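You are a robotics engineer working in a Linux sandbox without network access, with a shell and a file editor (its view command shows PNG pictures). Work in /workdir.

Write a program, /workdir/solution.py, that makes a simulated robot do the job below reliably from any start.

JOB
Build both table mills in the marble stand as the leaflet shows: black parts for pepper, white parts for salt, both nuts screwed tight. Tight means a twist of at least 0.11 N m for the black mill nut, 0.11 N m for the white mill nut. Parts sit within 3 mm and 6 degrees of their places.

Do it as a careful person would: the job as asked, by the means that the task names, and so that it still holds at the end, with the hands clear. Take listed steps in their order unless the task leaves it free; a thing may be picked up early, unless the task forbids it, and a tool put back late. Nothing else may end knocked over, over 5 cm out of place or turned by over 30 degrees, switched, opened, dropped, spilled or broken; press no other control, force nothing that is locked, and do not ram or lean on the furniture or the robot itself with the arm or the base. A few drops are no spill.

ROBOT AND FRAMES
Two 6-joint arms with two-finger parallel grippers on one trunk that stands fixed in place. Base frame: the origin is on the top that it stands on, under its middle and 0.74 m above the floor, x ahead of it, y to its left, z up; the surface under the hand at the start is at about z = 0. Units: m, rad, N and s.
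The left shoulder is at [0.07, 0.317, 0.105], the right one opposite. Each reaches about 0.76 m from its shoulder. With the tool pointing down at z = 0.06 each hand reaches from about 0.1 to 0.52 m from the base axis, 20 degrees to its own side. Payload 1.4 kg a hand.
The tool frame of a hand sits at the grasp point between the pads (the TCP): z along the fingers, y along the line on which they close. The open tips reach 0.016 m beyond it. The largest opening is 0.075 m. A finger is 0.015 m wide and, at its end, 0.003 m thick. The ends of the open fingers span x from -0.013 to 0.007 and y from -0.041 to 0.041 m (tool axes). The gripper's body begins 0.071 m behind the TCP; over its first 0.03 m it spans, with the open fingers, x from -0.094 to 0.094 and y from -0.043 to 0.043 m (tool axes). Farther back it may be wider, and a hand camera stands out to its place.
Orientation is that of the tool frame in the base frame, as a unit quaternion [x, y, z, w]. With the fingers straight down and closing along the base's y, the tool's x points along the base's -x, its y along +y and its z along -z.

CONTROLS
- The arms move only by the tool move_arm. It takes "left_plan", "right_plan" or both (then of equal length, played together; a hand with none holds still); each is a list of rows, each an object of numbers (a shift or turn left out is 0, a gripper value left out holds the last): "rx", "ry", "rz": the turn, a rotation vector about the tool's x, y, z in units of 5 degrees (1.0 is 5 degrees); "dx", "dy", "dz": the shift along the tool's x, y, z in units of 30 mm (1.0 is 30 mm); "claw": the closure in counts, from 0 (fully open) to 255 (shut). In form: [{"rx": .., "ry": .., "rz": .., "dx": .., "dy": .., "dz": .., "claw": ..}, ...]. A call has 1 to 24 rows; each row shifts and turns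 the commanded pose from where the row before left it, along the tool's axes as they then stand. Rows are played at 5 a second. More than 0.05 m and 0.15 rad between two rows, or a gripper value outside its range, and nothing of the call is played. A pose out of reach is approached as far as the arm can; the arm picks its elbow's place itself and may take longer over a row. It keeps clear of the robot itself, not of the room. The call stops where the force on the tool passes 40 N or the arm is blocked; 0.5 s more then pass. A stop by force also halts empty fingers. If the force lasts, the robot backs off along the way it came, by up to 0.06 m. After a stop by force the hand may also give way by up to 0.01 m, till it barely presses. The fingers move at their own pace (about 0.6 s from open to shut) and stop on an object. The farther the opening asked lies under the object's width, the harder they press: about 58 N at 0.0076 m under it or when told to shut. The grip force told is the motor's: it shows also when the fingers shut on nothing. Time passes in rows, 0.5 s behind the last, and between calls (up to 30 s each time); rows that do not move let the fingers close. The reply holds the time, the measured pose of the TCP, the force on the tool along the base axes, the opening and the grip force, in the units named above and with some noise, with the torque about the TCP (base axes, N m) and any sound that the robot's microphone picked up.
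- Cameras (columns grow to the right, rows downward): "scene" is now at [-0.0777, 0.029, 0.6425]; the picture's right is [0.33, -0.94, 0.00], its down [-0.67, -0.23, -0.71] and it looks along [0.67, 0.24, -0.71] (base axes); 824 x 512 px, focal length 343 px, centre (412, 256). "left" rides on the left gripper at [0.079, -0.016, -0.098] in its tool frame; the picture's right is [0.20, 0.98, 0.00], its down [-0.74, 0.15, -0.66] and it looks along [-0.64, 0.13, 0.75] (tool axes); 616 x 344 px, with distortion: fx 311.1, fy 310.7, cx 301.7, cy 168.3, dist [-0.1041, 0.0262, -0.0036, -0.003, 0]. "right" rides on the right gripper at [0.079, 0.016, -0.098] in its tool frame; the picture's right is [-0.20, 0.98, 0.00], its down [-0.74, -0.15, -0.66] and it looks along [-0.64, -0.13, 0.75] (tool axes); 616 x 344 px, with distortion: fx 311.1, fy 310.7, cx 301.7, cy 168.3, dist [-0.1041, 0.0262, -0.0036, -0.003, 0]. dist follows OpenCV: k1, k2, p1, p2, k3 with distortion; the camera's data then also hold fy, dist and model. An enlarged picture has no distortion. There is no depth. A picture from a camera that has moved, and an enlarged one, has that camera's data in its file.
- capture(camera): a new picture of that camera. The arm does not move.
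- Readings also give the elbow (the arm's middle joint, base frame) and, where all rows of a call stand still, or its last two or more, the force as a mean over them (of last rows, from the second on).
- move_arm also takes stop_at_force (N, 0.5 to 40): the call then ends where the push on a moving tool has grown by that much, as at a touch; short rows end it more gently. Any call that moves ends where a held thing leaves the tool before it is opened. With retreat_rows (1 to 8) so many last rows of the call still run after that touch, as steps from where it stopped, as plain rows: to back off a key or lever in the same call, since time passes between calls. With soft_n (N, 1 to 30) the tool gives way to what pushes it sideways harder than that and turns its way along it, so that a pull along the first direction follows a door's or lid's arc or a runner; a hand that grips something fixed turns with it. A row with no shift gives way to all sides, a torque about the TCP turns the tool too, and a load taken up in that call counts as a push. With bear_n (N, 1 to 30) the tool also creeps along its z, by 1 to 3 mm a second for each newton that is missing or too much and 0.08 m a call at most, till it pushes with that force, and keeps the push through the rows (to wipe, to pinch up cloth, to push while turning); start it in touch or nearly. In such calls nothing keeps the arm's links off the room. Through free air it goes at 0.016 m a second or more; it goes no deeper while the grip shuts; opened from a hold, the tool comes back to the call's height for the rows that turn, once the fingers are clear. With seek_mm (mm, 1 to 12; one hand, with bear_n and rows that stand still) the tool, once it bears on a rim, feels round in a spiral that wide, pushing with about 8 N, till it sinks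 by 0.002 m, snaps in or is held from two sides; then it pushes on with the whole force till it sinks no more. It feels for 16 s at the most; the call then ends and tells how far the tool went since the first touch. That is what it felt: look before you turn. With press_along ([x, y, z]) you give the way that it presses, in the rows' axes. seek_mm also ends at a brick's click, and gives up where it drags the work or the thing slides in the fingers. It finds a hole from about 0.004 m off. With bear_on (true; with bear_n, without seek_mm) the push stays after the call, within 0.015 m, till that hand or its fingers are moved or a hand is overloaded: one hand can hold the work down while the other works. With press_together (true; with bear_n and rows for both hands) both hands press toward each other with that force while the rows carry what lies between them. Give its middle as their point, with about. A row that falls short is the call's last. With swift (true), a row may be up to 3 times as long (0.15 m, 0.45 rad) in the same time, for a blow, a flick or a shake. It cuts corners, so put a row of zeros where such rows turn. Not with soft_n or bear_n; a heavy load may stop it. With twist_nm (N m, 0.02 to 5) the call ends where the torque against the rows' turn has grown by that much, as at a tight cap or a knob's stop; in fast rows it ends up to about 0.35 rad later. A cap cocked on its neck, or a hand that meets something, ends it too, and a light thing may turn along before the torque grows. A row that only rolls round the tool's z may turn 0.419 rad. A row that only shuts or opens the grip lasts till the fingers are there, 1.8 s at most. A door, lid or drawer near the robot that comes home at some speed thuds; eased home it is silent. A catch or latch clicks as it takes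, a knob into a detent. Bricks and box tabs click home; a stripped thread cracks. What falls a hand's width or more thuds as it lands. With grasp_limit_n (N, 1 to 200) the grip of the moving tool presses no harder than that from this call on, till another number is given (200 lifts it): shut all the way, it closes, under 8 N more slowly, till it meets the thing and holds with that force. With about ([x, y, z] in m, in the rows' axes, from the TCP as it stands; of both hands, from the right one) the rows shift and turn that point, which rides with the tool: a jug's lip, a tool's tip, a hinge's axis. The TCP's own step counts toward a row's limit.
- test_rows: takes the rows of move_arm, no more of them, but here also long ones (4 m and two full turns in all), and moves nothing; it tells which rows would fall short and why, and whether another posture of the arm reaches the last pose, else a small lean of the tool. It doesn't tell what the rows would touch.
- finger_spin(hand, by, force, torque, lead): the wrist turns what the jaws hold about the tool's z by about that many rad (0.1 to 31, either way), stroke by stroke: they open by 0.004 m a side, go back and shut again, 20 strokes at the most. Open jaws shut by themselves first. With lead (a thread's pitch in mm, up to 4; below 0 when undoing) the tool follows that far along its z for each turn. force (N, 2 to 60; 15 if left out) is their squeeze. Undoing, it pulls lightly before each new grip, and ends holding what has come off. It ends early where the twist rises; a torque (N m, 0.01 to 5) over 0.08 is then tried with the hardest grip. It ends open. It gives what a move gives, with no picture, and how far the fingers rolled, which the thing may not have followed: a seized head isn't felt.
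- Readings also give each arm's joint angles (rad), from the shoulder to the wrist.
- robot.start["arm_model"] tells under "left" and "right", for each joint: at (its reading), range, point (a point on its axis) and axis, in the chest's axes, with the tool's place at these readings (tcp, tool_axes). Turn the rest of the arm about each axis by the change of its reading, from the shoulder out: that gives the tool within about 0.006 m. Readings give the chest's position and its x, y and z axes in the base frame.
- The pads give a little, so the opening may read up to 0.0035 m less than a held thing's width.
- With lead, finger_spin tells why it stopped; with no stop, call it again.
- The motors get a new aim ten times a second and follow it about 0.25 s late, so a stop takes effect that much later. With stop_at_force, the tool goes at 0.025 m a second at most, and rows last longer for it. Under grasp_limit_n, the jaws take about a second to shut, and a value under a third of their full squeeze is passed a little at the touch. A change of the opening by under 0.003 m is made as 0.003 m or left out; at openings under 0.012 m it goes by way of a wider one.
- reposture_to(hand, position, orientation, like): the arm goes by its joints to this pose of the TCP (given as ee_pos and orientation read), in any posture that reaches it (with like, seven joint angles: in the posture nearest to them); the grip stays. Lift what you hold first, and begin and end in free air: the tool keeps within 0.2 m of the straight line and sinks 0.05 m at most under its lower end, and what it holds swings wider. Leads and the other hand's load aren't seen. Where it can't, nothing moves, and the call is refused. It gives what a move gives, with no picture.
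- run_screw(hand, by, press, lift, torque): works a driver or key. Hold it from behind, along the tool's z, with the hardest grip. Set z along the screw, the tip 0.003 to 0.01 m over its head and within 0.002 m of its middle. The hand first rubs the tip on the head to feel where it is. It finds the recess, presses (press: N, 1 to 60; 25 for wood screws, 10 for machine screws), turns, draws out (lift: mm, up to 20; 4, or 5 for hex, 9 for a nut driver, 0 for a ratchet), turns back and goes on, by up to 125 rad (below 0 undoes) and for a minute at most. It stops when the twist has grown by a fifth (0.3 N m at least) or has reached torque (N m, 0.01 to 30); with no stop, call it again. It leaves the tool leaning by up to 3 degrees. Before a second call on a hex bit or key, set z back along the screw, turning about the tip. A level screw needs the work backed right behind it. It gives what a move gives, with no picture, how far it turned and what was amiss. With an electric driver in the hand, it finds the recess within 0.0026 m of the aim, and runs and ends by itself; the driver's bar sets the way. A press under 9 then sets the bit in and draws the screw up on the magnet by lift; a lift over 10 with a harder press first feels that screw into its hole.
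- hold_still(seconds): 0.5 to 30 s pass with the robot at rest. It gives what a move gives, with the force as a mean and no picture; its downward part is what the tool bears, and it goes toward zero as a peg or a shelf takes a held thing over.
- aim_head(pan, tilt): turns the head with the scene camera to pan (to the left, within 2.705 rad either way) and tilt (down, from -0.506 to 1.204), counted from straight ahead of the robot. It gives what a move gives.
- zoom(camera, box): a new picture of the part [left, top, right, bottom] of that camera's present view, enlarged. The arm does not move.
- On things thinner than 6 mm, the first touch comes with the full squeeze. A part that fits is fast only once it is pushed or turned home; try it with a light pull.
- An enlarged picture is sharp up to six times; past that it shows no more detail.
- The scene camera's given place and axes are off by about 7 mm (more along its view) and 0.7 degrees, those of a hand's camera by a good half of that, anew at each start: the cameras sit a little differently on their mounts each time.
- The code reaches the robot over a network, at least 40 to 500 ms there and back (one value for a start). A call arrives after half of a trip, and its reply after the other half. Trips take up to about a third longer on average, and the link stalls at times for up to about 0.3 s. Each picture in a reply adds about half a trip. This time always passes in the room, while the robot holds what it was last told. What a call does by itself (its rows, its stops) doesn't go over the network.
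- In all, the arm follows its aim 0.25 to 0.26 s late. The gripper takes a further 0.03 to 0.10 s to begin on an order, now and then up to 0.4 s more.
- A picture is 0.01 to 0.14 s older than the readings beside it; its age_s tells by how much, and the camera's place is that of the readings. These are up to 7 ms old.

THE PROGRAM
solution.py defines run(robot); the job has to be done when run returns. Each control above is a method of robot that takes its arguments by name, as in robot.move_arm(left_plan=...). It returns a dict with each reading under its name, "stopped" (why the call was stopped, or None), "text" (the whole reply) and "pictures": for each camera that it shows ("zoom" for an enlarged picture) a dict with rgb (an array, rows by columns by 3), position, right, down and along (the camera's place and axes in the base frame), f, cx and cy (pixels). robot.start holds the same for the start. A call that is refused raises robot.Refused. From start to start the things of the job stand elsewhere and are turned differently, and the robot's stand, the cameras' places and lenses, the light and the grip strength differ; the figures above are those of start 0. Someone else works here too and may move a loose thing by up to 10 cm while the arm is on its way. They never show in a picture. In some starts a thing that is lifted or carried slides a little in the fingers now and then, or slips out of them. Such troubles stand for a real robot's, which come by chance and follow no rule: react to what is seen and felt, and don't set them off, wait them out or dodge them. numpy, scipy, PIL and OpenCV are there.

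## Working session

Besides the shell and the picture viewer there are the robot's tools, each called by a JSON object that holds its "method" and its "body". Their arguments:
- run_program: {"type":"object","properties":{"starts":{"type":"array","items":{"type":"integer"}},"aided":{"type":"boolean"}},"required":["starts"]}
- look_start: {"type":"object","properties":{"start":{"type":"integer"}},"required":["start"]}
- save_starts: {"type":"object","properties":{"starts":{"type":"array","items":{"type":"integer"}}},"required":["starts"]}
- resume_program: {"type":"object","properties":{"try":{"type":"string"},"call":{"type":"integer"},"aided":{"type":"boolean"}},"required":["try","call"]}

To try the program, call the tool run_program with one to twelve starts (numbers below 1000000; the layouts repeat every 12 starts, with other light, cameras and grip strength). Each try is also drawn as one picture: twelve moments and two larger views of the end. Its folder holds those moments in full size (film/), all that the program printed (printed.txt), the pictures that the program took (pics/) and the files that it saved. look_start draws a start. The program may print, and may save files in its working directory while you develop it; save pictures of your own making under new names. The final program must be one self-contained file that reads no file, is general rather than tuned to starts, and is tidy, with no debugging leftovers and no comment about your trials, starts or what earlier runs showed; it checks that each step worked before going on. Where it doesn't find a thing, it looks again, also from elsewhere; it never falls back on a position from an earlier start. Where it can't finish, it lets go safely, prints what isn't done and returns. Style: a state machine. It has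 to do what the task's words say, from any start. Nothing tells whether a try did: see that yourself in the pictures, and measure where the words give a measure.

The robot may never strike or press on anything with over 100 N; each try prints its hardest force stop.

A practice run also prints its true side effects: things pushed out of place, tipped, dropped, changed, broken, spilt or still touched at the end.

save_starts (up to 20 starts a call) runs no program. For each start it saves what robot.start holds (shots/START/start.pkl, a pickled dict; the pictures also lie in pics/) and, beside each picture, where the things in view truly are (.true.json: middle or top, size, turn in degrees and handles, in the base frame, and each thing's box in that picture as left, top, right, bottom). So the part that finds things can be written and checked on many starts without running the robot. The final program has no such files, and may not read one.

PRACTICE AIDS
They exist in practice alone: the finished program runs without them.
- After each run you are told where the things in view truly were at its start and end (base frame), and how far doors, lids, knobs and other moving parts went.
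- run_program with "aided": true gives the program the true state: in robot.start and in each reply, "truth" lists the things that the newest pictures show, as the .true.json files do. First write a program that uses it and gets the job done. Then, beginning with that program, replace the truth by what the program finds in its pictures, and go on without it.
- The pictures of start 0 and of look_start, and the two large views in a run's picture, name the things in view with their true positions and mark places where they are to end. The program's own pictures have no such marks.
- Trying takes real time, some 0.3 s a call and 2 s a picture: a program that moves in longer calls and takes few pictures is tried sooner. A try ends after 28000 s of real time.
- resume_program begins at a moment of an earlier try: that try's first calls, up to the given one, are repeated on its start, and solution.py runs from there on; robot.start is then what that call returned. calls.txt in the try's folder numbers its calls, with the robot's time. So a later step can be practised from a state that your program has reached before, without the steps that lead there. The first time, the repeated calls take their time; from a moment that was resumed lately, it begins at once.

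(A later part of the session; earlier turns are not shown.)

```bash
cd /workdir/dev && cat p7_scout.py p8_pick.py
```

```text
# ---------------------------------------------------------------------------------- looking about

def steep(points, eye):
    return unit(eye - points)[..., 2] > 0.67


class Scout:
    """Keeps the world up to date."""

    def __init__(self, crew):
        self.crew, self.world = crew, crew.world
        self.last_glance = self.blind = self.lost_at = None
        self.mistaken = []      # Things that a close look did not bear out

    def credible(self, thing):
        return not any(thing.kind == other.kind and norm(thing.middle - other.middle) < 0.015 for other in self.mistaken)

    def survey(self):
        """Looks over the whole table with the head camera."""
        world, head = self.world, self.crew.head
        top = TopView(head, 3)
        arms = [arm.body(0.85) for arm in self.crew.arms]
        world.room = world.room or find_room(top)
        find_stand(top, world, arms)
        survey = Survey(head, top, world, arms, 0.01, self.credible)
        world.board = find_board(top, head, survey.hidden) or world.board
        screens = survey.screens + [(thing.shape, thing.pose) for thing in world.loose if thing.kind == "jar"]
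        kept = [thing for thing in world.loose if thing.hidden(screens, top.eye)]
        found = survey.run(less(world.wanted(), kept + [arm.load for arm in self.crew.arms if arm.load]))
        same = {new: old for new in found for old in world.loose if old.tries and norm(new.middle - old.middle) < 0.012}
        world.loose = [same.get(thing, thing) for thing in found] + [thing for thing in kept if not thing.among(found)]
        world.clutter = survey.clutter(kept)
        cells = np.stack(grid(np.arange(0, 0.7, 0.015), np.arange(-0.5, 0.8, 0.015), [0.008]), axis=1)
        cells = cells[world.within_reach(cells) & (clearance(world.solids(), cells[:, None], 0.0) > 0.004)]
        self.blind = cells[~survey.covers(cells)]
        self.last_glance = self.glance()

    def glance(self):
        arms = [arm.body(1.2) for arm in self.crew.arms]
        return TopView(self.crew.head, 1), arms, list(self.world.loose)

    def unchanged(self):
        """Whether a glance shows the table as it was, but for what the arms did since."""
        (before, arms_before, things), (now, arms, _) = self.last_glance, self.glance()
        taken = [(thing.shape, thing.pose) for thing in things if thing not in self.world.loose]
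        mills = [(drum(36, 165), Pose(mill.well)) for mill in self.world.mills]
        expected = now.shadow(arms_before + arms + taken + mills + self.world.room, 14)
        changed = opened(np.abs(now.foreign - before.foreign) > 0.5, disc(3)) & ~expected
        self.last_glance = now, arms, list(self.world.loose)
        return not changed.any()

    def outlook(self, arm, worth):
        """The posture from which a hand's camera looks steeply down on the most of the blind cells, and their worth."""
        planner = self.crew.planner(arm, WIDEST)
        q = self.crew.chance.uniform((-1.9, -0.8, 0.7, 0.5, -1.1, -1.95), (1.9, 1.1, 2.2, 1.45, 1.1, 1.95), (6000, 6))
        p, R = arm.chain.links(q)[:2]
        eyes = p + R @ arm.camera.place
        fit = ((R @ arm.camera.sight)[:, 2] < -0.7) & (eyes[:, 2] > 0.2) & (eyes[:, 2] < 0.45)
        fit[fit] = np.minimum(*planner.room(q[fit])) > 0.03
        q, p, R, eyes = q[fit], p[fit], R[fit], eyes[fit]
        framed = arm.camera.frames((self.blind - p[:, None]) @ R) & steep(self.blind, eyes[:, None])
        views = []
        for i in np.argsort(-(framed @ worth))[:30]:
            cells = self.blind[framed[i]]
            hidden = np.any([shape.hides(pose, cells, eyes[i]) for shape, pose in planner.solids], axis=0)
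            views.append((worth[framed[i]] @ ~hidden, q[i], arm))
        return max(views, key=lambda view: view[0])

    def search(self):
        """Looks with a hand's camera at what no camera has seen yet, first near where a part was lost; tells whether any such is left."""
        crew, world = self.crew, self.world
        worth = np.exp(-(norm(self.blind - world.stand.p) / 0.45) ** 2)
        worth += 10 * np.exp(-(norm((self.blind - self.lost_at)[:, :2]) / 0.12) ** 2) if self.lost_at is not None else 0
        gain, posture, arm = max((self.outlook(arm, worth) for arm in crew.arms), key=lambda view: view[0])
        if gain < 0.8:
            return False
        arm.open(WIDEST)
        crew.travel(arm, posture)
        top = TopView(arm.camera, 2)
        survey = Survey(arm.camera, top, world, [arm.body(0.85) for arm in crew.arms], 0.06, self.credible)
        survey.known = world.loose
        world.loose += survey.run(less(world.wanted(), world.loose))
        looked_at = arm.camera.frames(arm.pose.local(self.blind)) & (crew.chance.random(len(self.blind)) < 0.5)
        self.blind = self.blind[~(steep(self.blind, top.eye) & (survey.covers(self.blind) | looked_at))]
        return True

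# ---------------------------------------------------------------------------------- picking and putting down

HOLDS = {"jar": 0.076, "spring": 0.011, "ring": 0.012, "cone": 0.011, "crown": 0.025, "nut": 0.005}  # fingertips' height
TOPPLES = {"jar": 0.25, "spring": 0.55, "ring": 0.8, "cone": 0.5, "crown": 0.65, "nut": 0.8}   # tilts that it rights itself from
GRIP_FORCE = 30
# Heights of a part's underside over the well's floor: where it may catch on its way in, each with how
# truly it has to be in line there; and where it is let go.
GATES = {"jar": [(0.014, 0.8 * MM)], "spring": [(0.148, 1.0 * MM)], "ring": [(0.148, 3 * MM), (0.102, 0.7 * MM)],
         "cone": [(0.148, 0.7 * MM), (0.140, 0.5 * MM)], "crown": [(0.148, 3 * MM), (0.104, 0.6 * MM)], "nut": [(0.149, 0.6 * MM)]}
HOVERS = {kind: gates[0][0] + 0.025 for kind, gates in GATES.items()}
RELEASES = {"jar": 0.0, "spring": 0.099, "ring": 0.096, "cone": 0.116, "crown": 0.090, "nut": 0.146}


class Gone(Trouble):
    """A part is not where it was thought to be."""


def table_leans(kind):
    """The leans at which the hand can bring a part down on the table."""
    return np.arange(-0.5, {"jar": 1.21, "crown": 0.76}.get(kind, 0.66), 0.05)


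class Picker:
    """Takes parts off the table and puts them down again."""

    BACK = 0.08     # how far behind a grasp the hand stops for its first look

    def __init__(self, crew):
        self.crew, self.world = crew, crew.world

    def leans_over(self, mill, kind, leans):
        """Which of these leans let the left hand bring a part over its mill."""
        yaw, lean = grid(TURNS, leans)
        R = pointing(yaw, lean)
        tips = mill.well + UP * (HOLDS[kind] + HOVERS[kind])
        slack = self.crew.left.chain.solve(tips - R @ TIPS, R)[1].reshape(len(TURNS), -1)
        return (slack > 0.15).sum(axis=0) >= (7 if kind == "nut" else 3)

    def grasp(self, arm, thing, mill):
        """The cost and the tool's pose of this arm's best grasp, one that fits the part in or serves toward it."""
        shape, kind, axis = thing.shape, thing.kind, thing.pose.axis
        floor = thing.middle[2] - thing.rest_height
        yaws = bearing(axis) + vec(0, np.pi) if thing.lying else TURNS + self.crew.chance.uniform(0, 0.17)
        leans = np.arange(0.5 if kind == "jar" else 0.1, 0.66, 0.05) if thing.upright else np.arange(-0.5, 0.66, 0.05)
        yaw, lean = grid(yaws, leans)
        R = pointing(yaw, lean)
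        if thing.upright:
            tips = thing.pose.on_axis(HOLDS[kind])
            direct = np.tile(self.leans_over(mill, kind, leans), len(yaws)) & (arm is self.crew.left)
            cost = np.abs(lean - 0.35) + 1.5 * ~direct
        else:
            tips = at_height(thing.middle, floor + min(HOLDS[kind], HOLDS["nut"] if shape.height < 0.03 else 1))
            if thing.lying:
                depth = np.clip((shape.radius - 0.001 - 0.008 * np.abs(np.sin(lean))) / np.cos(lean), 0, 0.012)
                tips = thing.pose.on_axis(min(shape.height / 2, 0.065)) + R[..., 2] * depth[:, None]
            up = -np.einsum("nij,i->nj", R, axis)
            wanted = np.arctan2(up[:, 0], up[:, 2])[:, None] + np.pi * np.arange(1 + shape.reversible)
            cost = 3 * np.abs(wrap(wanted[..., None] - table_leans(kind))).min(axis=(1, 2))
        p = tips - R @ TIPS
        ways = [p - R[..., 2] * back for back in np.linspace(0, self.BACK, 5)] + [p + UP * 0.03]
        planner = self.crew.planner(arm, thing.opening, without=(thing, BOARD if floor > 0.005 else None, STAND if floor > 0.02 else None))
        q, slack, room = planner.judge(np.stack(ways, axis=1), R[:, None], floor)
        eyes = ways[4] + R @ arm.camera.place
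        hidden = [np.any([shape.hides(pose, eyes, point) for shape, pose in planner.solids], axis=0)
                  for point in thing.middle + circle(0, 0, 0.003, shape.radius + 0.005)[:40:10]]
        cost = cost + 2 * np.mean(hidden, axis=0) + planner.discomfort(slack, room) + 0.25 * np.abs(q[:, 0, 5]) + self.crew.chance.uniform(0, 0.1 + thing.tries, len(p))
        best = np.argmin(cost)
        return cost[best], Pose(p[best], R[best])

    def choose(self, things, mill):
        """The arm, the part and the grasp that promise the least trouble."""
        options = [(*self.grasp(arm, thing, mill), arm, thing) for thing in things for arm in self.crew.arms]
        cost, grasp, arm, thing = min(options, key=lambda option: option[0] + option[3].tries - option[3].score)
        if cost > 12:
            thing.tries += 1
            raise Trouble(f"neither hand can get at the {thing}")
        return arm, thing, grasp

    def look(self, arm, shape, guess, spread, tilt, others=()):
        view = arm.camera.look(guess.point(shape.corners), 1.5 * spread + 0.003)
        return Fit(view, shape, guess, spread, tilt, screens=arm.fingers() + list(others)).run()

    def recognise(self, arm, thing):
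        """Finds the part from where the hand waits; it may be of a like kind, or lie otherwise than was thought."""
        view = arm.camera.look(thing.pose.point(thing.shape.corners), 0.04)
        first = Fit(view, thing.shape, thing.pose, lopsided(thing.middle - view.eye, 0.006, 0.013), 0.07, arm.fingers()).run(4)
        view = arm.camera.look(first.pose.point(thing.shape.corners), 0.012 + thing.shape.radius / 2)
        middle = first.pose.on_axis(thing.shape.height / 2)
        screens = arm.fingers() + [(shape, pose.shifted(middle - thing.middle)) for shape, pose in self.world.furniture()]
        kinds = next(kinds for kinds in Spot.KINDS.values() if thing.kind in kinds)
        fits = [(thing.kind, Fit(view, thing.shape, first.pose, 0.003, 0.04, screens).run())]
        large, spread = thing.shape.radius > 0.02, lopsided(middle - view.eye, 0.005, 0.004)
        for lying in (False, True):
            if fits[0][1].score > (0.65 if large else 0.8) and lying and not thing.lying:
                break
            for kind in [thing.kind] if lying or large else kinds:
                for axis, height in stances(kind, lying):
                    point = view.on_plane(view.project(middle), middle[2] - thing.rest_height + height)
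                    guess = Pose.along(point - axis * SHAPES[kind].height / 2, axis)
                    fits.append((kind, Fit(view, SHAPES[kind], guess, spread, vec(0.07, 0.07, 0.2), screens).run(1)))
        self.fits = fits
        kind, fit = max(fits, key=lambda entry: entry[1].evidence)
        if fit.score < 0.55 or fit.share < 0.45:
            raise Gone(f"the {thing} is not where it was seen")
        return Thing(kind, colour_of(fit), fit.pose, fit.score)

    def pick(self, arm, thing, grasp):
        """Goes to the part and takes it. If it turns out to differ from what was known, only notes that."""
        thing.tries += 0.3
        arm.open(thing.opening)
        waiting = grasp.shifted(-grasp.axis * self.BACK)
        self.crew.travel(arm, arm.chain.solve(waiting.p, waiting.R)[0])
        seen = self.recognise(arm, thing)
        if seen.shape.reversible and seen.pose.axis @ thing.pose.axis < 0:
            seen.pose = Pose.along(seen.pose.on_axis(seen.shape.height), -seen.pose.axis)
        if str(seen) != str(thing) or angle_between(seen.pose.axis, thing.pose.axis) > 0.4 or norm(seen.middle - thing.middle) > 0.03:
            self.world.replace(thing, seen)
            return False
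        turn = turn_onto(thing.pose.axis, seen.pose.axis)
        grip = grasp.turned(turn, thing.middle).shifted(seen.middle - thing.middle).inverse() * seen.pose
        self.close_in(arm, thing, seen.pose, grip)
        self.world.loose.remove(thing)
        arm.slide(arm.pose.shifted(UP * 0.03), step=0.008)
        arm.check_load()
        arm.review_grip()
        return True

    def close_in(self, arm, thing, pose, grip, screens=()):
        """Steers the open hand, by its camera, until the part lies in it as `grip` says, and shuts it."""
        for back in (0.035, 0.012, 0.0, 0.0, 0.0):
            goal = pose * grip.inverse()
            touched = arm.slide(goal.shifted(-goal.axis * back), step=0.008 if back else 0.004, stop_at_force=None if back > 0.02 else 12)
            fit = self.look(arm, thing.shape, pose, 0.005 if back > 0.02 else 0.003, 0.02, screens)
            if fit.score < 0.45:
                raise Trouble(f"the {thing} was lost from sight")
            pose = fit.pose
            miss = norm(arm.pose.local(pose.on_axis(thing.shape.height / 2)) - grip.on_axis(thing.shape.height / 2))
            if not back and miss < (0.003 if touched else 0.0013):
                break
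        if miss > 0.005:
            raise Trouble(f"the fingers did not get round the {thing}")
        arm.take(thing, pose, GRIP_FORCE)

    def put_down(self, arm):
        """Stands the held part, as upright as the hand can, on a free spot that suits the left hand."""
        thing, world = arm.load, self.world
        shape, grip = thing.shape, arm.grip
        spots = np.stack(grid(np.arange(0.16, 0.5, 0.02), np.arange(-0.16, 0.6, 0.02), [0.012]), axis=1)
        reach = norm((spots - self.crew.left.chain.base)[:, :2])
        space = clearance(world.solids(), spots[:, None], shape.radius, most=0.07)
        merit = space - 0.2 * np.abs(reach - 0.33) - 0.05 * norm(spots - arm.pose.p)
        merit[(space < 0.02) | (reach < 0.2) | (reach > 0.5) | (norm(spots - arm.chain.base) > 0.58)] = -1
        order = np.argsort(-merit)[:60:3]
        leans = table_leans(thing.kind)
        heights = pointing(0.0, leans)[:, 2] @ grip.axis
        leans = leans[np.argsort(-(np.abs(heights) if shape.reversible else heights))[:4]]
        number, yaw, lean = grid(order, TURNS[::2], leans)
        R = pointing(yaw, lean)
        axis = R @ grip.axis
        tilt = np.arccos(np.abs(axis[:, 2]) if shape.reversible else axis[:, 2])
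        outward = np.sum(unit(axis * vec(1, 1, 0)) * unit(spots[number] - self.crew.left.chain.base), axis=1)
        cost = 4 * tilt - 20 * merit[number] + np.where(tilt > TOPPLES[thing.kind], 3 - outward, 0)
        p = spots[number] - R @ grip.on_axis(shape.height / 2)
        p[:, 2] = -(grip.point(shape.corners) @ R[:, 2].T).min(axis=0)
        ways = np.stack([p, p + UP * 0.025, p - R[..., 2] * 0.06], axis=1)
        planner = self.crew.planner(arm, thing.opening)
        q, slack, room = planner.judge(ways, R[:, None])
        cost += planner.discomfort(slack, room) + 0.25 * np.abs(q[:, 0, 5])
        best = np.argmin(cost)
        if room[best] < 0:
            raise Trouble(f"there is no free spot for the {thing}")
        self.crew.travel(arm, q[best, 1])
        arm.settle(Pose(p[best] + UP * 0.014, R[best]), 0.002)
        arm.slide(Pose(p[best] - UP * 0.016, R[best]), step=0.002, stop_at_force=6)
        thing.pose = arm.pose * grip
        arm.let_go()
        arm.slide(arm.pose.shifted(-arm.pose.axis * 0.06), step=0.01)
        world.replace(None, thing)
```

```bash
cd /workdir/dev && cat p9_fit.py p9_job.py
```

```text
# ---------------------------------------------------------------------------------- fitting parts in

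class Gauge:
    """Tells where a part is in its mill's frame. Each camera measures well across its line of sight."""

    def __init__(self, crew, mill, kind):
        self.crew, self.arm, self.mill, self.kind, self.part = crew, crew.left, mill, kind, SHAPES[kind]
        self.key = 0.044 if kind == "crown" else 0.0        # the height on the part that has to meet its mate
        self.cameras, self.seen, self.place = [self.arm.camera], {}, None
        self.frame = Pose(mill.well)                        # the mill, in the left arm's readings
        self.neighbours = [(other.shape, Pose(other.well - mill.well)) for other in crew.world.mills if other.parts and other is not mill]
        if kind == "jar":
            place = crew.world.stand.shifted(-mill.well)
            self.base = Block(place.point(STAND.corners) / MM, [(place.point(line) / MM, weight) for line, weight in STAND.lines])
            self.span, self.marks = (-0.02, 0.02), np.array(circle(0, 0, 0.01, 0.05))
        else:
            self.base = mill.shapes[STEPS.index(kind) - 1]
            self.span, self.marks = (0.02, 0.16), np.array(circle(0, 0, 0.07, 0.028) + circle(0, 0, 0.15, 0.02))

    def expected(self):
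        return self.frame.inverse() * self.arm.pose * self.arm.grip

    def fingers(self, place):
        """The left fingers for a camera that sees the mill at `place`."""
        return [(shape, place * self.frame.inverse() * pose) for shape, pose in self.arm.fingers()]

    def screens(self, camera, place):
        """What may hide mill or part from this camera, which sees the mill at `place`."""
        return [(shape, place * pose) for shape, pose in self.neighbours] + [self.arm.body(0.7)] * (camera is self.crew.head)

    def find_mill(self, camera, expected):
        """The fit of the mill in a picture that also holds the part. A camera that stands still looks closer."""
        own = camera is self.arm.camera
        place = self.frame if own else self.seen.get(camera.name, Pose(self.mill.well))
        looks = [(0.014, 0.06), (0.003, 0.015)] * (camera.name not in self.seen) or [(0.003, 0.015)] * own
        for spread, tilt in looks + [(vec(0.002, 0.002, 0.0004), 0.004)] * (not own):
            self.frame = place if own else self.frame
            part = place * expected()
            close = [part.on_axis(-0.025), part.on_axis(0.028), place.on_axis(GATES[self.kind][0][0] - 0.02)]
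            marks = place.point(self.marks) if np.isscalar(spread) or self.kind == "jar" else close
            view = camera.look(np.vstack([marks, part.point(self.part.corners)]), 2 * np.max(spread))
            screens = self.screens(camera, place) + self.fingers(place) + [(self.part, part)]
            fit = Fit(view, self.base, place, spread, tilt, screens, self.span).run()
            place = fit.pose
        if fit.score < 0.42:
            self.seen.pop(camera.name, None)
            return None
        self.seen[camera.name] = place
        self.frame = place if own else self.frame
        return fit

    def find_hand(self, camera, base, spread):
        """Where the mill would be, going by the left fingers in the picture of another camera."""
        tool = base.pose * self.frame.inverse() * self.arm.pose
        shape = finger_pair(1 if tool.local(base.view.eye)[1] > 0 else -1, self.arm.opening)
        screens = self.screens(camera, base.pose) + [(self.base, base.pose), (self.part, base.pose * self.expected())]
        fit = self.hand = Fit(base.view, shape, tool, spread, 0.015, screens).run()
        return fit.pose * tool.inverse() * base.pose if fit.score > 0.5 else base.pose

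    def find_part(self, camera, base, guess, sights, held):
        """Fits the part in the mill's picture; near the line on which another camera saw it, if one did."""
        spread, tilt = (0.008, 0.1) if self.kind == "jar" else (0.003, 0.04)
        for pose, eye, _ in sights[:1]:
            guess, spread, tilt = pose, lopsided(base.pose.R @ (pose.p - eye), 0.003, 0.001), 0.03
        hand = self.find_hand(camera, base, spread) if held and self.kind != "jar" else base.pose
        screens = self.screens(camera, base.pose) + self.fingers(hand) + [(self.base, base.pose)]
        fit = Fit(base.view, self.part, hand * guess, spread, tilt, screens).run()
        return fit if fit.score > 0.42 else None

    def read(self, resting=None):
        """The part's pose: of the held part, or of one that should be `resting` at this height."""
        arm, sights, held = self.arm, [], resting is None
        expected = self.expected if held else lambda: Pose(UP * resting)
        for camera in self.cameras:
            holder = held and camera is arm.camera
            if camera is arm.camera and self.kind == "jar":
                if held:
                    arm.review_grip()
                continue
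            base = self.find_mill(camera, expected)
            part = base and (arm.find_load(base.view, [(self.base, base.pose)]) if holder else self.find_part(camera, base, expected(), sights, held))
            if part:
                sights.append((base.pose.inverse() * part.pose, base.pose.local(base.view.eye), min(base.score, part.score)))
            self.log(camera, base, part)
        if not sights:
            raise Gone(f"the {self.kind} is not seen at the {self.mill}")
        pose = self.place = self.fuse(sights, expected(), 0.004 if held else 0.0005 if self.kind == "nut" else 0.0015)
        if held:
            part = arm.pose * arm.grip
            self.frame = Pose.along(part.p, self.frame.R @ (expected().axis + UP - pose.axis))
            self.frame = self.frame.shifted(part.on_axis(self.key) - self.frame.point(pose.on_axis(self.key)))
        return pose

    def log(self, *a):
        pass

    def fuse(self, sights, prior, play):
        """Joins the cameras' poses, each weighed by what it can tell, with a prior that has `play` sideways."""
        weights = [np.diag(1 / vec(play, play, 0.006) ** 2)], [np.eye(3) / 0.06 ** 2]
        values = [prior.on_axis(self.key)], [prior.axis]
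        for pose, eye, score in sights:
            distance, way = norm(pose.p - eye), unit(pose.on_axis(self.key) - eye)
            along, sideways = np.outer(way, way), np.outer(*[unit(np.cross(way, UP))] * 2)
            weights[0].append(score ** 2 * ((np.eye(3) - along) / (0.00015 + 0.0005 * distance) ** 2 + along / (0.015 * distance) ** 2))
            weights[1].append(score ** 2 * (sideways / 0.01 ** 2 + (np.eye(3) - sideways) / 0.04 ** 2))
            values[0].append(pose.on_axis(self.key))
            values[1].append(pose.axis)
        point, axis = (np.linalg.solve(sum(W), sum(w @ v for w, v in zip(W, V))) for W, V in zip(weights, values))
        return Pose.along(point - unit(axis) * self.key, unit(axis))

    def tool_for(self, height, nudge):
        """The tool's pose that brings the held part squarely to this height."""
        held = self.arm.pose * self.arm.grip
        turn, key = turn_onto(held.axis, self.frame.axis), held.on_axis(self.key)
        turn *= np.clip(1 - 0.012 / (norm(turn) + 1e-9), 0, 1)
        return self.arm.pose.turned(turn, key).shifted(nudge + UP * (height + self.key) - self.frame.local(key))


class Fitter:
    """Fits the part in the left hand into its mill, and screws nuts down."""

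    SWING = 1.6         # of one stroke at a nut
    NUT_HOLD, NUT_OPENING = 0.007, 0.04

    def __init__(self, crew):
        self.crew, self.world, self.arm = crew, crew.world, crew.left

    def berth(self, mill, kind, grip):
        """A posture that holds a part, gripped like this, over its mill; None if there is none."""
        if grip.axis[2] > -0.7:
            return None
        spins = TURNS + self.crew.chance.uniform(0, 0.17)
        stations = [(HOVERS[kind], 0.0), (GATES[kind][0][0], 0.0), (RELEASES[kind] + 0.003, 0.0)]
        stations += [(SEATS[kind], -self.SWING * share) for share in (0.33, 0.67, 1.0)] * (kind == "nut")
        upright = Pose.along(np.zeros(3), grip.axis).R.T
        R = np.array([[rot(UP * (spin + swing)) @ upright for _, swing in stations] for spin in spins])
        p = mill.well + np.array([UP * height for height, _ in stations]) - R @ grip.p
        planner = self.crew.planner(self.arm, 2 * SHAPES[kind].radius + 0.02, without=(mill, STAND))
        q, slack, room = planner.judge(p, R)
        cost = planner.discomfort(slack, room) + 0.5 * np.abs(q[:, 0, 5] + q[:, -1, 5])
        if kind == "jar":
            cost += 1.5 * planner.hiding(q[:, 1], mill.well + circle(0, 0, 0.014, 0.04)[::4], self.crew.head.whole.eye)
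        return q[np.argmin(cost), 0] if room[np.argmin(cost)] > 0 else None

    def approach(self, mill, kind, posture):
        """Brings the left hand over a mill, and the right hand's camera to where it sees the mill from the side."""
        crew, jar = self.crew, kind == "jar"
        crew.travel(self.arm, posture)
        gauge = Gauge(crew, mill, kind)
        heights = (0.1, 0.125, 0.148, 0.155 + SHAPES[kind].height / 2)
        points = mill.well + (circle(0, 0, 0.014, 0.03)[:40:5] if jar else [(0.02 * (-1) ** i, 0, z) for i, z in enumerate(heights)])
        screens = self.world.solids(without=(mill, STAND)) + [self.arm.body(0.5)]
        screens += [(drum(18, 160), Pose(other.well)) for other in self.world.mills if other.parts and other is not mill]
        partner = crew.head.whole.eye if jar else self.arm.pose.point(self.arm.camera.place)
        posture = crew.planner(crew.right, WIDEST).vantage(points, screens, (0.25, 0.4, 0.55) if jar else (0.6, 0.75, 0.9), partner)
        if posture is not None:
            crew.right.open(WIDEST)
            crew.travel(crew.right, posture)
            gauge.cameras.append(crew.right.camera)
        if posture is None or jar:
            gauge.cameras.append(crew.head)
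        return gauge

    def hover(self, mill, kind, height):
        """Opens the left hand; gives a posture over the mill from which it could grip this part at this height of it."""
        self.arm.open(2 * SHAPES[kind].radius + 0.02)
        for lean in (0.35, 0.45, 0.55, 0.65)[kind == "jar":]:
            posture = self.berth(mill, kind, tips_at(UP * height, pointing(0.0, lean)).inverse())
            if posture is not None:
                return posture
        raise Trouble(f"the left hand cannot get at the {kind} of the {mill}")

    def nudges(self, kind):
        """Where to aim, try after try: on the axis, then beside it, mostly along the left camera's line of sight."""
        along = unit(self.arm.pose.R @ self.arm.camera.sight * vec(1, 1, 0))
        steps = [(0, 0), (0, 0), (-1, 0), (1, 0), (0, 0.8), (0, -0.8), (-1.8, 0), (1.8, 0)]
        return [(a * along + b * np.cross(UP, along)) * {"spring": 2.2, "cone": 0.6}.get(kind, 1.0) * MM for a, b in steps]

    def move_part(self, gauge, height, nudge, step):
        """Moves the part toward this height, until it touches; tells how high it is then."""
        self.arm.slide(gauge.tool_for(height, nudge), step=step, stop_at_force=12)
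        self.arm.check_load()
        return gauge.read().p[2]

    def align(self, gauge, gate, nudge, tolerance):
        """Brings the part in line just over a gate, sinking a little with each correction."""
        for clear in (0.011, 0.008, 0.006, 0.005, 0.004, 0.004, 0.004, None):
            place = gauge.place
            miss, over = norm((place.on_axis(gauge.key) - nudge)[:2]), place.p[2] - gate
            if miss < (tolerance if clear else 3 * tolerance) and angle_between(place.axis, UP) < (0.035 if clear else 0.07) and over < 0.009:
                return
            if clear:
                self.move_part(gauge, gate + np.clip(over, 0.003, clear), nudge, 0.006)
        raise Trouble(f"the {gauge.kind} does not come in line with the {gauge.mill}")

    def back_off(self, gauge):
        self.arm.slide(self.arm.pose.shifted(UP * 0.007), step=0.004)
        gauge.read()

    def insert(self, gauge):
        """Tries the part at each of its gates with a short push, then takes it down to where it is let go."""
        kind, height = gauge.kind, gauge.read().p[2]
        for gate, tolerance in ((gate, tolerance) for gate, tolerance in GATES[kind] if gate < height + 0.003):
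            for nudge in self.nudges(kind):
                self.align(gauge, gate, nudge, tolerance)
                if tolerance > 2 * MM or self.move_part(gauge, gate - 0.0055, nudge, 0.003) < gate - 0.002:
                    break
                self.back_off(gauge)
            else:
                raise Trouble(f"the {kind} keeps catching on the {gauge.mill}")
        for nudge in self.nudges(kind)[1:6]:
            if gauge.place.p[2] < RELEASES[kind] + 0.001 or self.move_part(gauge, RELEASES[kind] - 0.001, nudge, 0.003) < RELEASES[kind] + 0.003:
                return
            self.back_off(gauge)
        raise Trouble(f"the {kind} does not go down into the {gauge.mill}")

    def fit_in(self, gauge):
        arm, kind = self.arm, gauge.kind
        self.insert(gauge)
        if kind == "nut":
            self.start_thread(gauge)
        arm.let_go()
        gauge.mill.add(kind)
        if kind != "nut":
            arm.slide(arm.pose.shifted(-arm.pose.axis * 0.05), step=0.008)

    @staticmethod
    def seated(gauge):
        """Whether the part that was let go sits in its place."""
        low, high = SEATS[gauge.kind], RELEASES["nut"] if gauge.kind == "nut" else SEATS[gauge.kind]
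        place = gauge.read(resting=high)
        return low - 0.004 < place.p[2] < high + 0.003 and norm(place.p[:2]) < 0.004 and angle_between(place.axis, UP) < 0.1

    def arc(self, frame, angle, step):
        """The poses that turn the hand about the mill's axis."""
        return [self.arm.pose.turned(frame.axis * turn, frame.p) for turn in np.linspace(0, angle, int(abs(angle) / step) + 2)]

    def pressed_stroke(self, frame, press, twist):
        """Presses the held nut along the mill's axis and turns it; tells whether the twist stopped that."""
        arm = self.arm
        down = [float(v) for v in -frame.axis @ arm.pose.R]
        stopped = arm.play(arm.rows([arm.pose] * 5 + self.arc(frame, -self.SWING, 0.085)), bear_n=press, press_along=down, twist_nm=twist)
        if not stopped:
            arm.slide(arm.pose.shifted(UP * press * 0.4 * MM))
        return stopped

    def start_thread(self, gauge):
        """Turns the nut onto its thread, and tries it with a light pull."""
        self.pressed_stroke(gauge.frame, 5, 0.3)
        self.arm.check_load()
        self.arm.slide(self.arm.pose.shifted(UP * 0.004), step=0.002, stop_at_force=10)
        if gauge.read().p[2] > RELEASES["nut"] + 0.0015:
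            raise Trouble(f"the nut did not take the thread of the {gauge.mill}")
        self.arm.slide(self.arm.pose.shifted(-UP * 0.003), step=0.002, stop_at_force=8)

    def aim_at_nut(self, gauge, height, axes):
        """Sets the open fingers round the nut; tells how high the nut is."""
        for _ in range(5):
            height = gauge.read(resting=height).p[2]
            goal = tips_at(gauge.frame.on_axis(height + self.NUT_HOLD), axes)
            miss = norm(goal.p - self.arm.pose.p)
            if miss > 0.0015:
                self.arm.slide(goal, step=0.005, stop_at_force=12 if miss > 0.004 else None)
            if miss < 0.004 and norm(goal.p - self.arm.pose.p) < 0.002:
                return height
        raise Trouble(f"the fingers do not get round the nut of the {gauge.mill}")

    def screw(self, mill):
        """Runs the nut down with light strokes; then presses, so that the jar holds, and turns till the twist rises."""
        self.crew.travel(self.arm, self.hover(mill, "nut", self.NUT_HOLD))
        arm, gauge = self.arm, Gauge(self.crew, mill, "nut")
        arm.open(self.NUT_OPENING)
        heights = [gauge.read(resting=RELEASES["nut"] - 0.003).p[2]]
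        axes = rot(turn_onto(UP, gauge.frame.axis)) @ arm.pose.R
        heights.append(self.aim_at_nut(gauge, heights[-1], axes))
        while heights[-1] > SEATS["nut"] + 0.0011:
            if len(heights) > 8 and heights[-1] > heights[-8] - 0.0005:
                raise Trouble(f"the nut of the {mill} does not run down")
            arc = self.arc(gauge.frame, -self.SWING, 0.146)
            arm.play([arm.claw_row(0.0), *arm.rows(arc), arm.claw_row(self.NUT_OPENING), *arm.rows(arc[::-1])], grasp_limit_n=GRIP_FORCE)
            self.report(heights[-1], False, False)
            heights.append(self.aim_at_nut(gauge, heights[-1], axes))
        stops, nut = 0, Thing("nut", mill.colour, Pose(mill.well))
        for press in np.linspace(13, 20, 14):
            arm.take(nut, gauge.frame * Pose(UP * heights[-1]), GRIP_FORCE + 10)
            stops = stops + 1 if self.pressed_stroke(gauge.frame, press, 0.33) else 0
            self.report(heights[-1], press, stops)
            arm.open(self.NUT_OPENING)
            arm.load = None
            if stops == 2:
                arm.slide(arm.pose.shifted(0.04 * UP - 0.02 * arm.pose.axis), step=0.01)
                mill.tight = True
                return
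            back = rotvec_of(axes @ arm.pose.R.T) @ gauge.frame.axis
            lift = UP * max(0.0, heights[-1] + self.NUT_HOLD + 0.002 - gauge.frame.local(arm.pose.point(TIPS))[2])
            arm.play(arm.rows([arm.pose] + [pose.shifted(lift) for pose in self.arc(gauge.frame, back, 0.146)]))
            heights.append(self.aim_at_nut(gauge, heights[-1], axes))
        raise Trouble(f"the nut of the {mill} does not get tight")

    def report(self, *a):
        pass

# ---------------------------------------------------------------------------------- the job

class Job:
    """The state machine: each state is a method that does its work and returns the next state."""

    MOST_TROUBLES = 10      # on one step

    def __init__(self, robot):
        self.crew = Crew(robot)
        self.world = self.crew.world
        self.scout, self.picker, self.fitter = Scout(self.crew), Picker(self.crew), Fitter(self.crew)
        self.mill = self.arm = self.thing = self.grasp = self.gauge = None      # what is being worked on, and with what
        self.troubles = 0

    def run(self):
        state = self.wake
        while state and self.troubles <= self.MOST_TROUBLES:
            try:
                state = state()
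            except Trouble as trouble:
                print(f"{state.__name__}: {trouble}")
                self.troubles += 1
                state = self.recover
        if state:
            self.give_up()

    def wake(self):
        self.crew.wake()
        return self.survey

    def survey(self):
        for arm in self.crew.arms:
            if not arm.load:
                self.crew.park(arm)
        self.scout.survey()
        return self.deliver if self.arm and self.arm.load else self.choose

    def choose(self):
        """Takes the leaflet's steps in their order, each for both mills."""
        for arm in self.crew.arms:
            self.crew.park(arm)
        if not self.scout.unchanged():
            return self.survey
        mills = sorted(self.world.mills, key=lambda mill: -mill.well[1])
        for self.mill in mills:
            if not self.mill.checked:
                return self.check
            if not self.mill.needs() and not self.mill.tight:
                return self.screw
        if not self.world.wanted():
            return self.inspect
        most = max(len(mill.needs()) for mill in mills)
        for self.mill in (mill for mill in mills if len(mill.needs()) == most):
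            things = [thing for thing in self.world.loose if (thing.kind, thing.colour) == self.mill.needs()[0]]
            if things:
                self.arm, self.thing, self.grasp = self.picker.choose(things, self.mill)
                return self.pick
        return self.search

    def search(self):
        while not any(str(thing) == "{1} {0}".format(*self.mill.needs()[0]) for thing in self.world.loose):
            if not self.scout.search():
                self.scout.mistaken.clear()
                self.troubles += 3
                raise Trouble("a {1} {0} is nowhere to be seen".format(*self.mill.needs()[0]))
        return self.choose

    def pick(self):
        self.scout.lost_at = self.thing.middle
        try:
            if self.picker.pick(self.arm, self.thing, self.grasp):
                return self.deliver
        except Gone:
            self.world.loose.remove(self.thing)
            self.scout.mistaken.append(self.thing)
            raise
        self.troubles += 1
        return self.choose

    def deliver(self):
        """Fits the part in; or, if this hand cannot do so as it holds it, stands it up for the left hand."""
        arm, thing = self.arm, self.arm.load
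        berth = self.fitter.berth(self.mill, thing.kind, arm.grip) if arm is self.crew.left and thing.tries < 2 else None
        if berth is None:
            self.picker.put_down(arm)
            return self.survey
        thing.tries += 1
        self.gauge = self.fitter.approach(self.mill, thing.kind, berth)
        return self.fit_in

    def fit_in(self):
        self.fitter.fit_in(self.gauge)
        return self.check

    def check(self):
        """Looks whether the part that went into the mill last sits right."""
        mill, kind = self.mill, self.mill.parts[-1]
        self.gauge = self.gauge or self.fitter.approach(mill, kind, self.fitter.hover(mill, kind, HOLDS[kind]))
        try:
            if not self.fitter.seated(self.gauge):
                return self.regrip
        except Gone:
            mill.remove()
            raise
        print(f"the {kind} of the {mill} is in place")
        mill.checked, self.gauge, self.troubles = True, None, 0
        self.crew.park(self.crew.right)
        return self.screw if kind == "nut" else self.choose

    def regrip(self):
        """Takes hold of a part that sits wrongly on its mill, to fit it in again."""
        gauge, self.arm = self.gauge, self.crew.left
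        print(f"the {gauge.kind} of the {self.mill} does not sit right")
        self.troubles += 2
        self.thing = Thing(gauge.kind, self.mill.colour, gauge.frame * gauge.place)
        pose = self.thing.pose
        grip = tips_at(pose.on_axis(HOLDS[gauge.kind]), self.arm.pose.R).inverse() * pose
        self.picker.close_in(self.arm, self.thing, pose, grip, [(gauge.base, gauge.frame)])
        self.mill.remove()
        self.fitter.back_off(gauge)
        return self.fit_in

    def screw(self):
        self.fitter.screw(self.mill)
        print(f"the nut of the {self.mill} is tight")
        self.troubles = 0
        return self.choose

    def inspect(self):
        for mill in self.world.mills:
            view = self.crew.head.look(mill.well + mill.shape.corners, 0.02)
            fit = Fit(view, mill.shape, Pose(mill.well), 0.005, 0.05, screens=[(STAND, self.world.stand)]).run()
            if fit.score < 0.4 or angle_between(fit.pose.axis, UP) > 0.1:
                print(f"not done: the {mill} does not seem to stand straight in its well")
        print("both mills are built")

    def free_hand(self, arm):
        """Draws a hand out of where it was working; a part that it lost over a mill may have fallen into place."""
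        tips = arm.pose.point(TIPS)
        over = next((mill for mill in self.world.mills if mill.well is not None and norm((tips - mill.well)[:2]) < 0.03), None)
        if arm.load and not (arm.holding() and (arm.load.kind, arm.load.colour) in self.mill.needs()):
            if over is self.mill and (arm.load.kind, arm.load.colour) in over.needs():
                over.add(arm.load.kind)
            arm.let_go()
        if arm.load and over:
            rise = over.well[2] + HOVERS[arm.load.kind] - (arm.pose * arm.grip).p[2]
            arm.slide(arm.pose.shifted(UP * max(rise, 0.0)), step=0.006)
        elif not arm.load and (over or tips[2] < 0.1):
            arm.slide(arm.pose.shifted(-arm.pose.axis * 0.05), step=0.008)

    def recover(self):
        self.gauge = None
        for arm in self.crew.arms:
            self.free_hand(arm)
        return self.survey

    def give_up(self):
        for arm in self.crew.arms:
            for step in (self.free_hand, self.picker.put_down, self.crew.park):
                try:
                    if arm.load or step != self.picker.put_down:
                        step(arm)
                except Trouble as trouble:
                    print(trouble)
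        for mill in self.world.mills:
            if not mill.tight:
                lacking = ", ".join(kind for kind, _ in mill.needs())
                print(f"not done: the {mill} lacks its {lacking}" if lacking else f"not done: the nut of the {mill} is not tight")


def run(robot):
    Job(robot).run()
```

```bash
cd /workdir/dev && cat dbg.py ed.py lg.sh g.sh
```

```text
"""dev hooks: prints states, fits and truth; saves overlays."""
import time, pickle, numpy as np, cv2, mill, traceback, os
from mill import *
np.set_printoptions(precision=1,suppress=True,linewidth=190)
T={}; LINK=[None]; NC=[0]; PIC=[0]; OPT=dict(overlay=True,pkl=False,verbose=True)
NAME={'peppercorn jar':('jar','black'),'rock salt jar':('jar','white')}
def kc(o):
    n=o['name'].split()
    if o['name'] in NAME: return NAME[o['name']]
    if n[-1] in STEPS and 'thumb' not in n: return n[-1],'steel' if n[-1] in STEEL else n[0]
_call=Link.call
def call(self,control,**a):
    LINK[0]=self; NC[0]+=1
    if NC[0]>OPT.get('cap',1e9): raise RuntimeError('cap')
    r=_call(self,control,**a)
    if control in('zoom','capture'):
        T['last']=r.get('truth')
    elif any(w in r.get('text','') for w in('reach','meet','thud','crack','click')):
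        print('   !',NC[0],[l for l in r['text'].split('\n') if any(w in l for w in('reach','meet','thud','crack','click'))])
    if control=='move_arm' and r.get('stopped') and OPT['verbose']:
        h='left' if 'left_plan' in a else 'right'
        print('      stop',NC[0],r['stopped'][11:].replace('(left hand)','')[:34],np.array(r[h+'_wrist_force']))
    return r
Link.call=call
def now(): return f"[{NC[0]} t{LINK[0].readings.get('time',0):.0f} cpu{time.process_time():.0f}]" if LINK[0] else '[]'
def draw(view,fits,txt):
    if not OPT['overlay']: return
    im=(255*(view.rgb[:,:,::-1]/255.)**(1/1.4)).astype(np.uint8).copy()
    for k,f in enumerate(fits):
        if f is None: continue
        for u in view.project(f.edges(f.pose)[0]):
            x,y=int(round(u[0])),int(round(u[1]))
            if 0<=x<im.shape[1]-1 and 0<=y<im.shape[0]-1: im[y:y+2,x:x+2]=[(0,255,0),(255,0,255),(0,255,255)][k%3]
    cv2.putText(im,f'{NC[0]} {txt}',(4,14),0,.5,(255,255,0)); os.makedirs('ov',exist_ok=True); cv2.imwrite(f'ov/{NC[0]:04d}_{PIC[0]}.jpg',im,[cv2.IMWRITE_JPEG_QUALITY,88]); PIC[0]+=1
    if OPT['pkl']: pickle.dump(dict(rgb=view.rgb.astype(np.uint8),eye=view.eye,axes=view.axes,f=view.f,centre=view.centre,truth=T.get('last'),poses=[f and (f.guess.p,f.guess.R,f.pose.p,f.pose.R) for f in fits],txt=txt),open(f'ov/{NC[0]:04d}_{PIC[0]-1}.pkl','wb'))
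def wrap_method(cls,name):
    def deco(f):
        old=getattr(cls,name)
        def new(self,*a,**k): return f(old,self,*a,**k)
        new.__name__=name; setattr(cls,name,new)
    return deco
for st in 'wake survey choose search pick deliver fit_in check regrip screw inspect recover give_up'.split():
    @wrap_method(Job,st)
    def _(old,self,st=st):
        if st not in('choose','fit_in','check'): print(now(),st.upper(),*( [self.arm.name,self.thing,self.thing.middle*1000,'lying' if self.thing.lying else '', 'lean',round(np.arccos(-self.grasp.axis[2]),2)] if st=='pick' else []))
        r=old(self)
        if st in('survey','search'):
            w=self.world
            print('    stand',w.stand.p[:2]*1000,np.degrees(bearing(w.stand.R[:,0])).round(),'lack',less(w.wanted(),w.loose),'clutter',len(w.clutter),' '.join(f"{t.kind[:2]}{t.colour[0]}{t.score:.2f}{'' if t.upright else 'L' if t.lying else 'U'}" for t in w.loose))
        return r
def true_rel(g):
    L=T.get('last')
    if not L: return None
    jars=[o for o in L if kc(o)==('jar',g.mill.colour)]
    parts=[o for o in L if kc(o) and kc(o)[0]==g.kind]
    if g.kind=='jar':
        st=[o for o in L if o['name']=='marble mill stand']
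        if not st or not jars: return None
        S=Pose(at_height(st[0]['centre'],0),rot(UP*np.radians(st[0]['yaw'])))
        W=min((S.point(w*vec(1,s,1)) for w in WELLS for s in(1,-1)),key=lambda w:norm(w-g.mill.well))
        return np.r_[(np.array(jars[0]['centre'])-W-UP*.074)*1000,jars[0]['tilt']]
    if not jars or not parts: return None
    j=np.array(jars[0]['centre']); o=min(parts,key=lambda o:norm(np.array(o['centre'])-j-UP*.08))
    return np.r_[(np.array(o['centre'])-j+UP*(.074-g.part.height/2))*1000,o['tilt'],jars[0]['tilt']]
@wrap_method(Gauge,'find_mill')
def _(old,self,camera,expected):
    r=old(self,camera,expected)
    if r is None: print('      no mill in',camera.name,NC[0])
    return r
def log(self,camera,base,part):
    hand=self.__dict__.pop('hand',None)
    if base: draw(base.view,[base,part] if hand is None else [base,part,hand],f'{camera.name} {self.kind} {base.score:.2f} {part.score if part else 0:.2f}')
    self.txt=getattr(self,'txt','')
    if base and part:
        p=base.pose.inverse()*part.pose
        self.txt+=f' {camera.name[0]}{p.on_axis(self.part.height/2)*1000-UP*self.part.height*500}{base.score:.2f}/{part.score:.2f}'
        if hand: self.txt+=f' h{hand.score:.2f}{(base.pose.local(part.guess.on_axis(self.part.height/2))-UP*self.part.height/2)*1000}'
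    elif base: self.txt+=f' {camera.name[0]} nopart'
    t=true_rel(self)
    if t is not None: self.tr=t
Gauge.log=log
@wrap_method(Gauge,'read')
def _(old,self,resting=None):
    self.txt=''; self.tr=None; e=self.expected() if resting is None else None
    p=old(self,resting)
    if e: self.txt+=f' e{e.on_axis(self.part.height/2)*1000-UP*self.part.height*500}'
    if OPT['verbose']: print('     ',NC[0],'G',p.on_axis(self.part.height/2)*1000-UP*self.part.height*500,f'{np.degrees(angle_between(p.axis,UP)):.1f}','true',self.tr,self.txt)
    return p
@wrap_method(Picker,'recognise')
def _(old,self,arm,thing):
    try: return old(self,arm,thing)
    finally:
        F=sorted(self.fits,key=lambda e:-e[1].evidence)
        draw(F[0][1].view,[F[0][1]],f'recog {F[0][0]} {F[0][1].score:.2f}')
        print('    recog',NC[0],' '.join(f"{k}{f.pose.axis[2]:+.1f}:{f.score:.2f}/{f.evidence:.2f}" for k,f in F[:4]),'pale',round(F[0][1].paleness(),2),'off',(F[0][1].pose.on_axis(F[0][1].shape.height/2)-thing.middle)*1000)
@wrap_method(Picker,'look')
def _(old,self,arm,shape,guess,*a,**k):
    f=old(self,arm,shape,guess,*a,**k); draw(f.view,[f],f'look {f.score:.2f}')
    if OPT['verbose']: print('      look',NC[0],f'{f.score:.2f}',arm.pose.local(f.pose.p)*1000)
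    return f
@wrap_method(Arm,'review_grip')
def _(old,self):
    g=self.grip; f=old(self)
    if f: draw(f.view,[f],f'grip {f.score:.2f}')
    if OPT['verbose']: print('      grip',NC[0],g.p*1000,'->',self.grip.p*1000,self.grip.axis,'w',self.opening,f and round(f.score,2))
    return f
def relyaw():
    L=T.get('last') or []; N=[o for o in L if kc(o) and kc(o)[0]=='nut' and o['centre'][2]>.1]
    return [(o['name'][0],(o['yaw']-j['yaw'])%360,j['yaw']) for o in N for j in L if kc(j)==('jar',kc(o)[1])]
Fitter.report=lambda self,h,firm,stopped: print('    stroke',NC[0],round(h*1000,2),firm,stopped,self.arm.reading('wrist_force'),self.arm.reading('wrist_torque').tolist(),relyaw())
@wrap_method(Scout,'search')
def _(old,self):
    n=len(self.blind); t=time.process_time(); r=old(self); print('    search',NC[0],r,n,'->',len(self.blind),[str(t) for t in self.world.loose[-2:]],round(time.process_time()-t,1)); return r
# ---- snapshots for resume
@wrap_method(Job,'choose')
def _(old,self):
    L=self.crew.link; r,L.robot=L.robot,None; rd=L.readings; L.readings={k:v for k,v in rd.items() if k not in('pictures','arm_model')}
    g,self.scout.last_glance=self.scout.last_glance,None
    os.makedirs('snap',exist_ok=True)
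    if OPT.get('snap') and 'wake' not in self.__dict__: pickle.dump(self,open(f'snap/{NC[0]}.pkl','wb'))
    L.robot=r; L.readings=rd; self.scout.last_glance=g
    return old(self)
def resume(robot,run,n,state='choose'):
    import glob
    job=pickle.load(open(glob.glob(f'/workdir/runs/{run}*/snap/{n}.pkl')[0],'rb')); job.crew.link.robot=robot; NC[0]=n; LINK[0]=job.crew.link
    job.scout.unchanged=lambda: (job.scout.__dict__.pop('unchanged'),setattr(job.scout,'last_glance',job.scout.glance()),True)[2]
    job.wake=getattr(job,state); Job.run(job)
def sub(f,a,b,n=1):
    f='/workdir/dev/'+f; s=open(f).read(); assert s.count(a)>=1,(f,a); open(f,'w').write(s.replace(a,b) if n==0 else s.replace(a,b,n))
def between(f,a,b,new):
    f='/workdir/dev/'+f; s=open(f).read(); i=s.index(a); j=s.index(b,i) if b else len(s); open(f,'w').write(s[:i]+new+s[j:])
#!/bin/sh
# lg.sh RUN : state-level log
grep -v -E '^ +([0-9]+ G|look|grip|stroke|stop|recog)' /workdir/runs/$1*/printed.txt | cut -c1-${2:-150}
#!/bin/sh
# g.sh RUN from to [cols]: compact log between call numbers
awk -v a=$2 -v b=$3 '{n=$1; if($1=="stop"||$1=="look"||$1=="grip"||$1=="stroke"||$1=="recog"||$1=="!"||$1=="search")n=$2; gsub(/\[/,"",n); if(n+0>0)c=n+0; if(c>=a&&c<=b)print}' /workdir/runs/$1*/printed.txt | sed 's/  */ /g; s/\[ /[/g; s/ \]/]/g; s/the force on the tool chan/F/' | cut -c1-${4:-150}
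```

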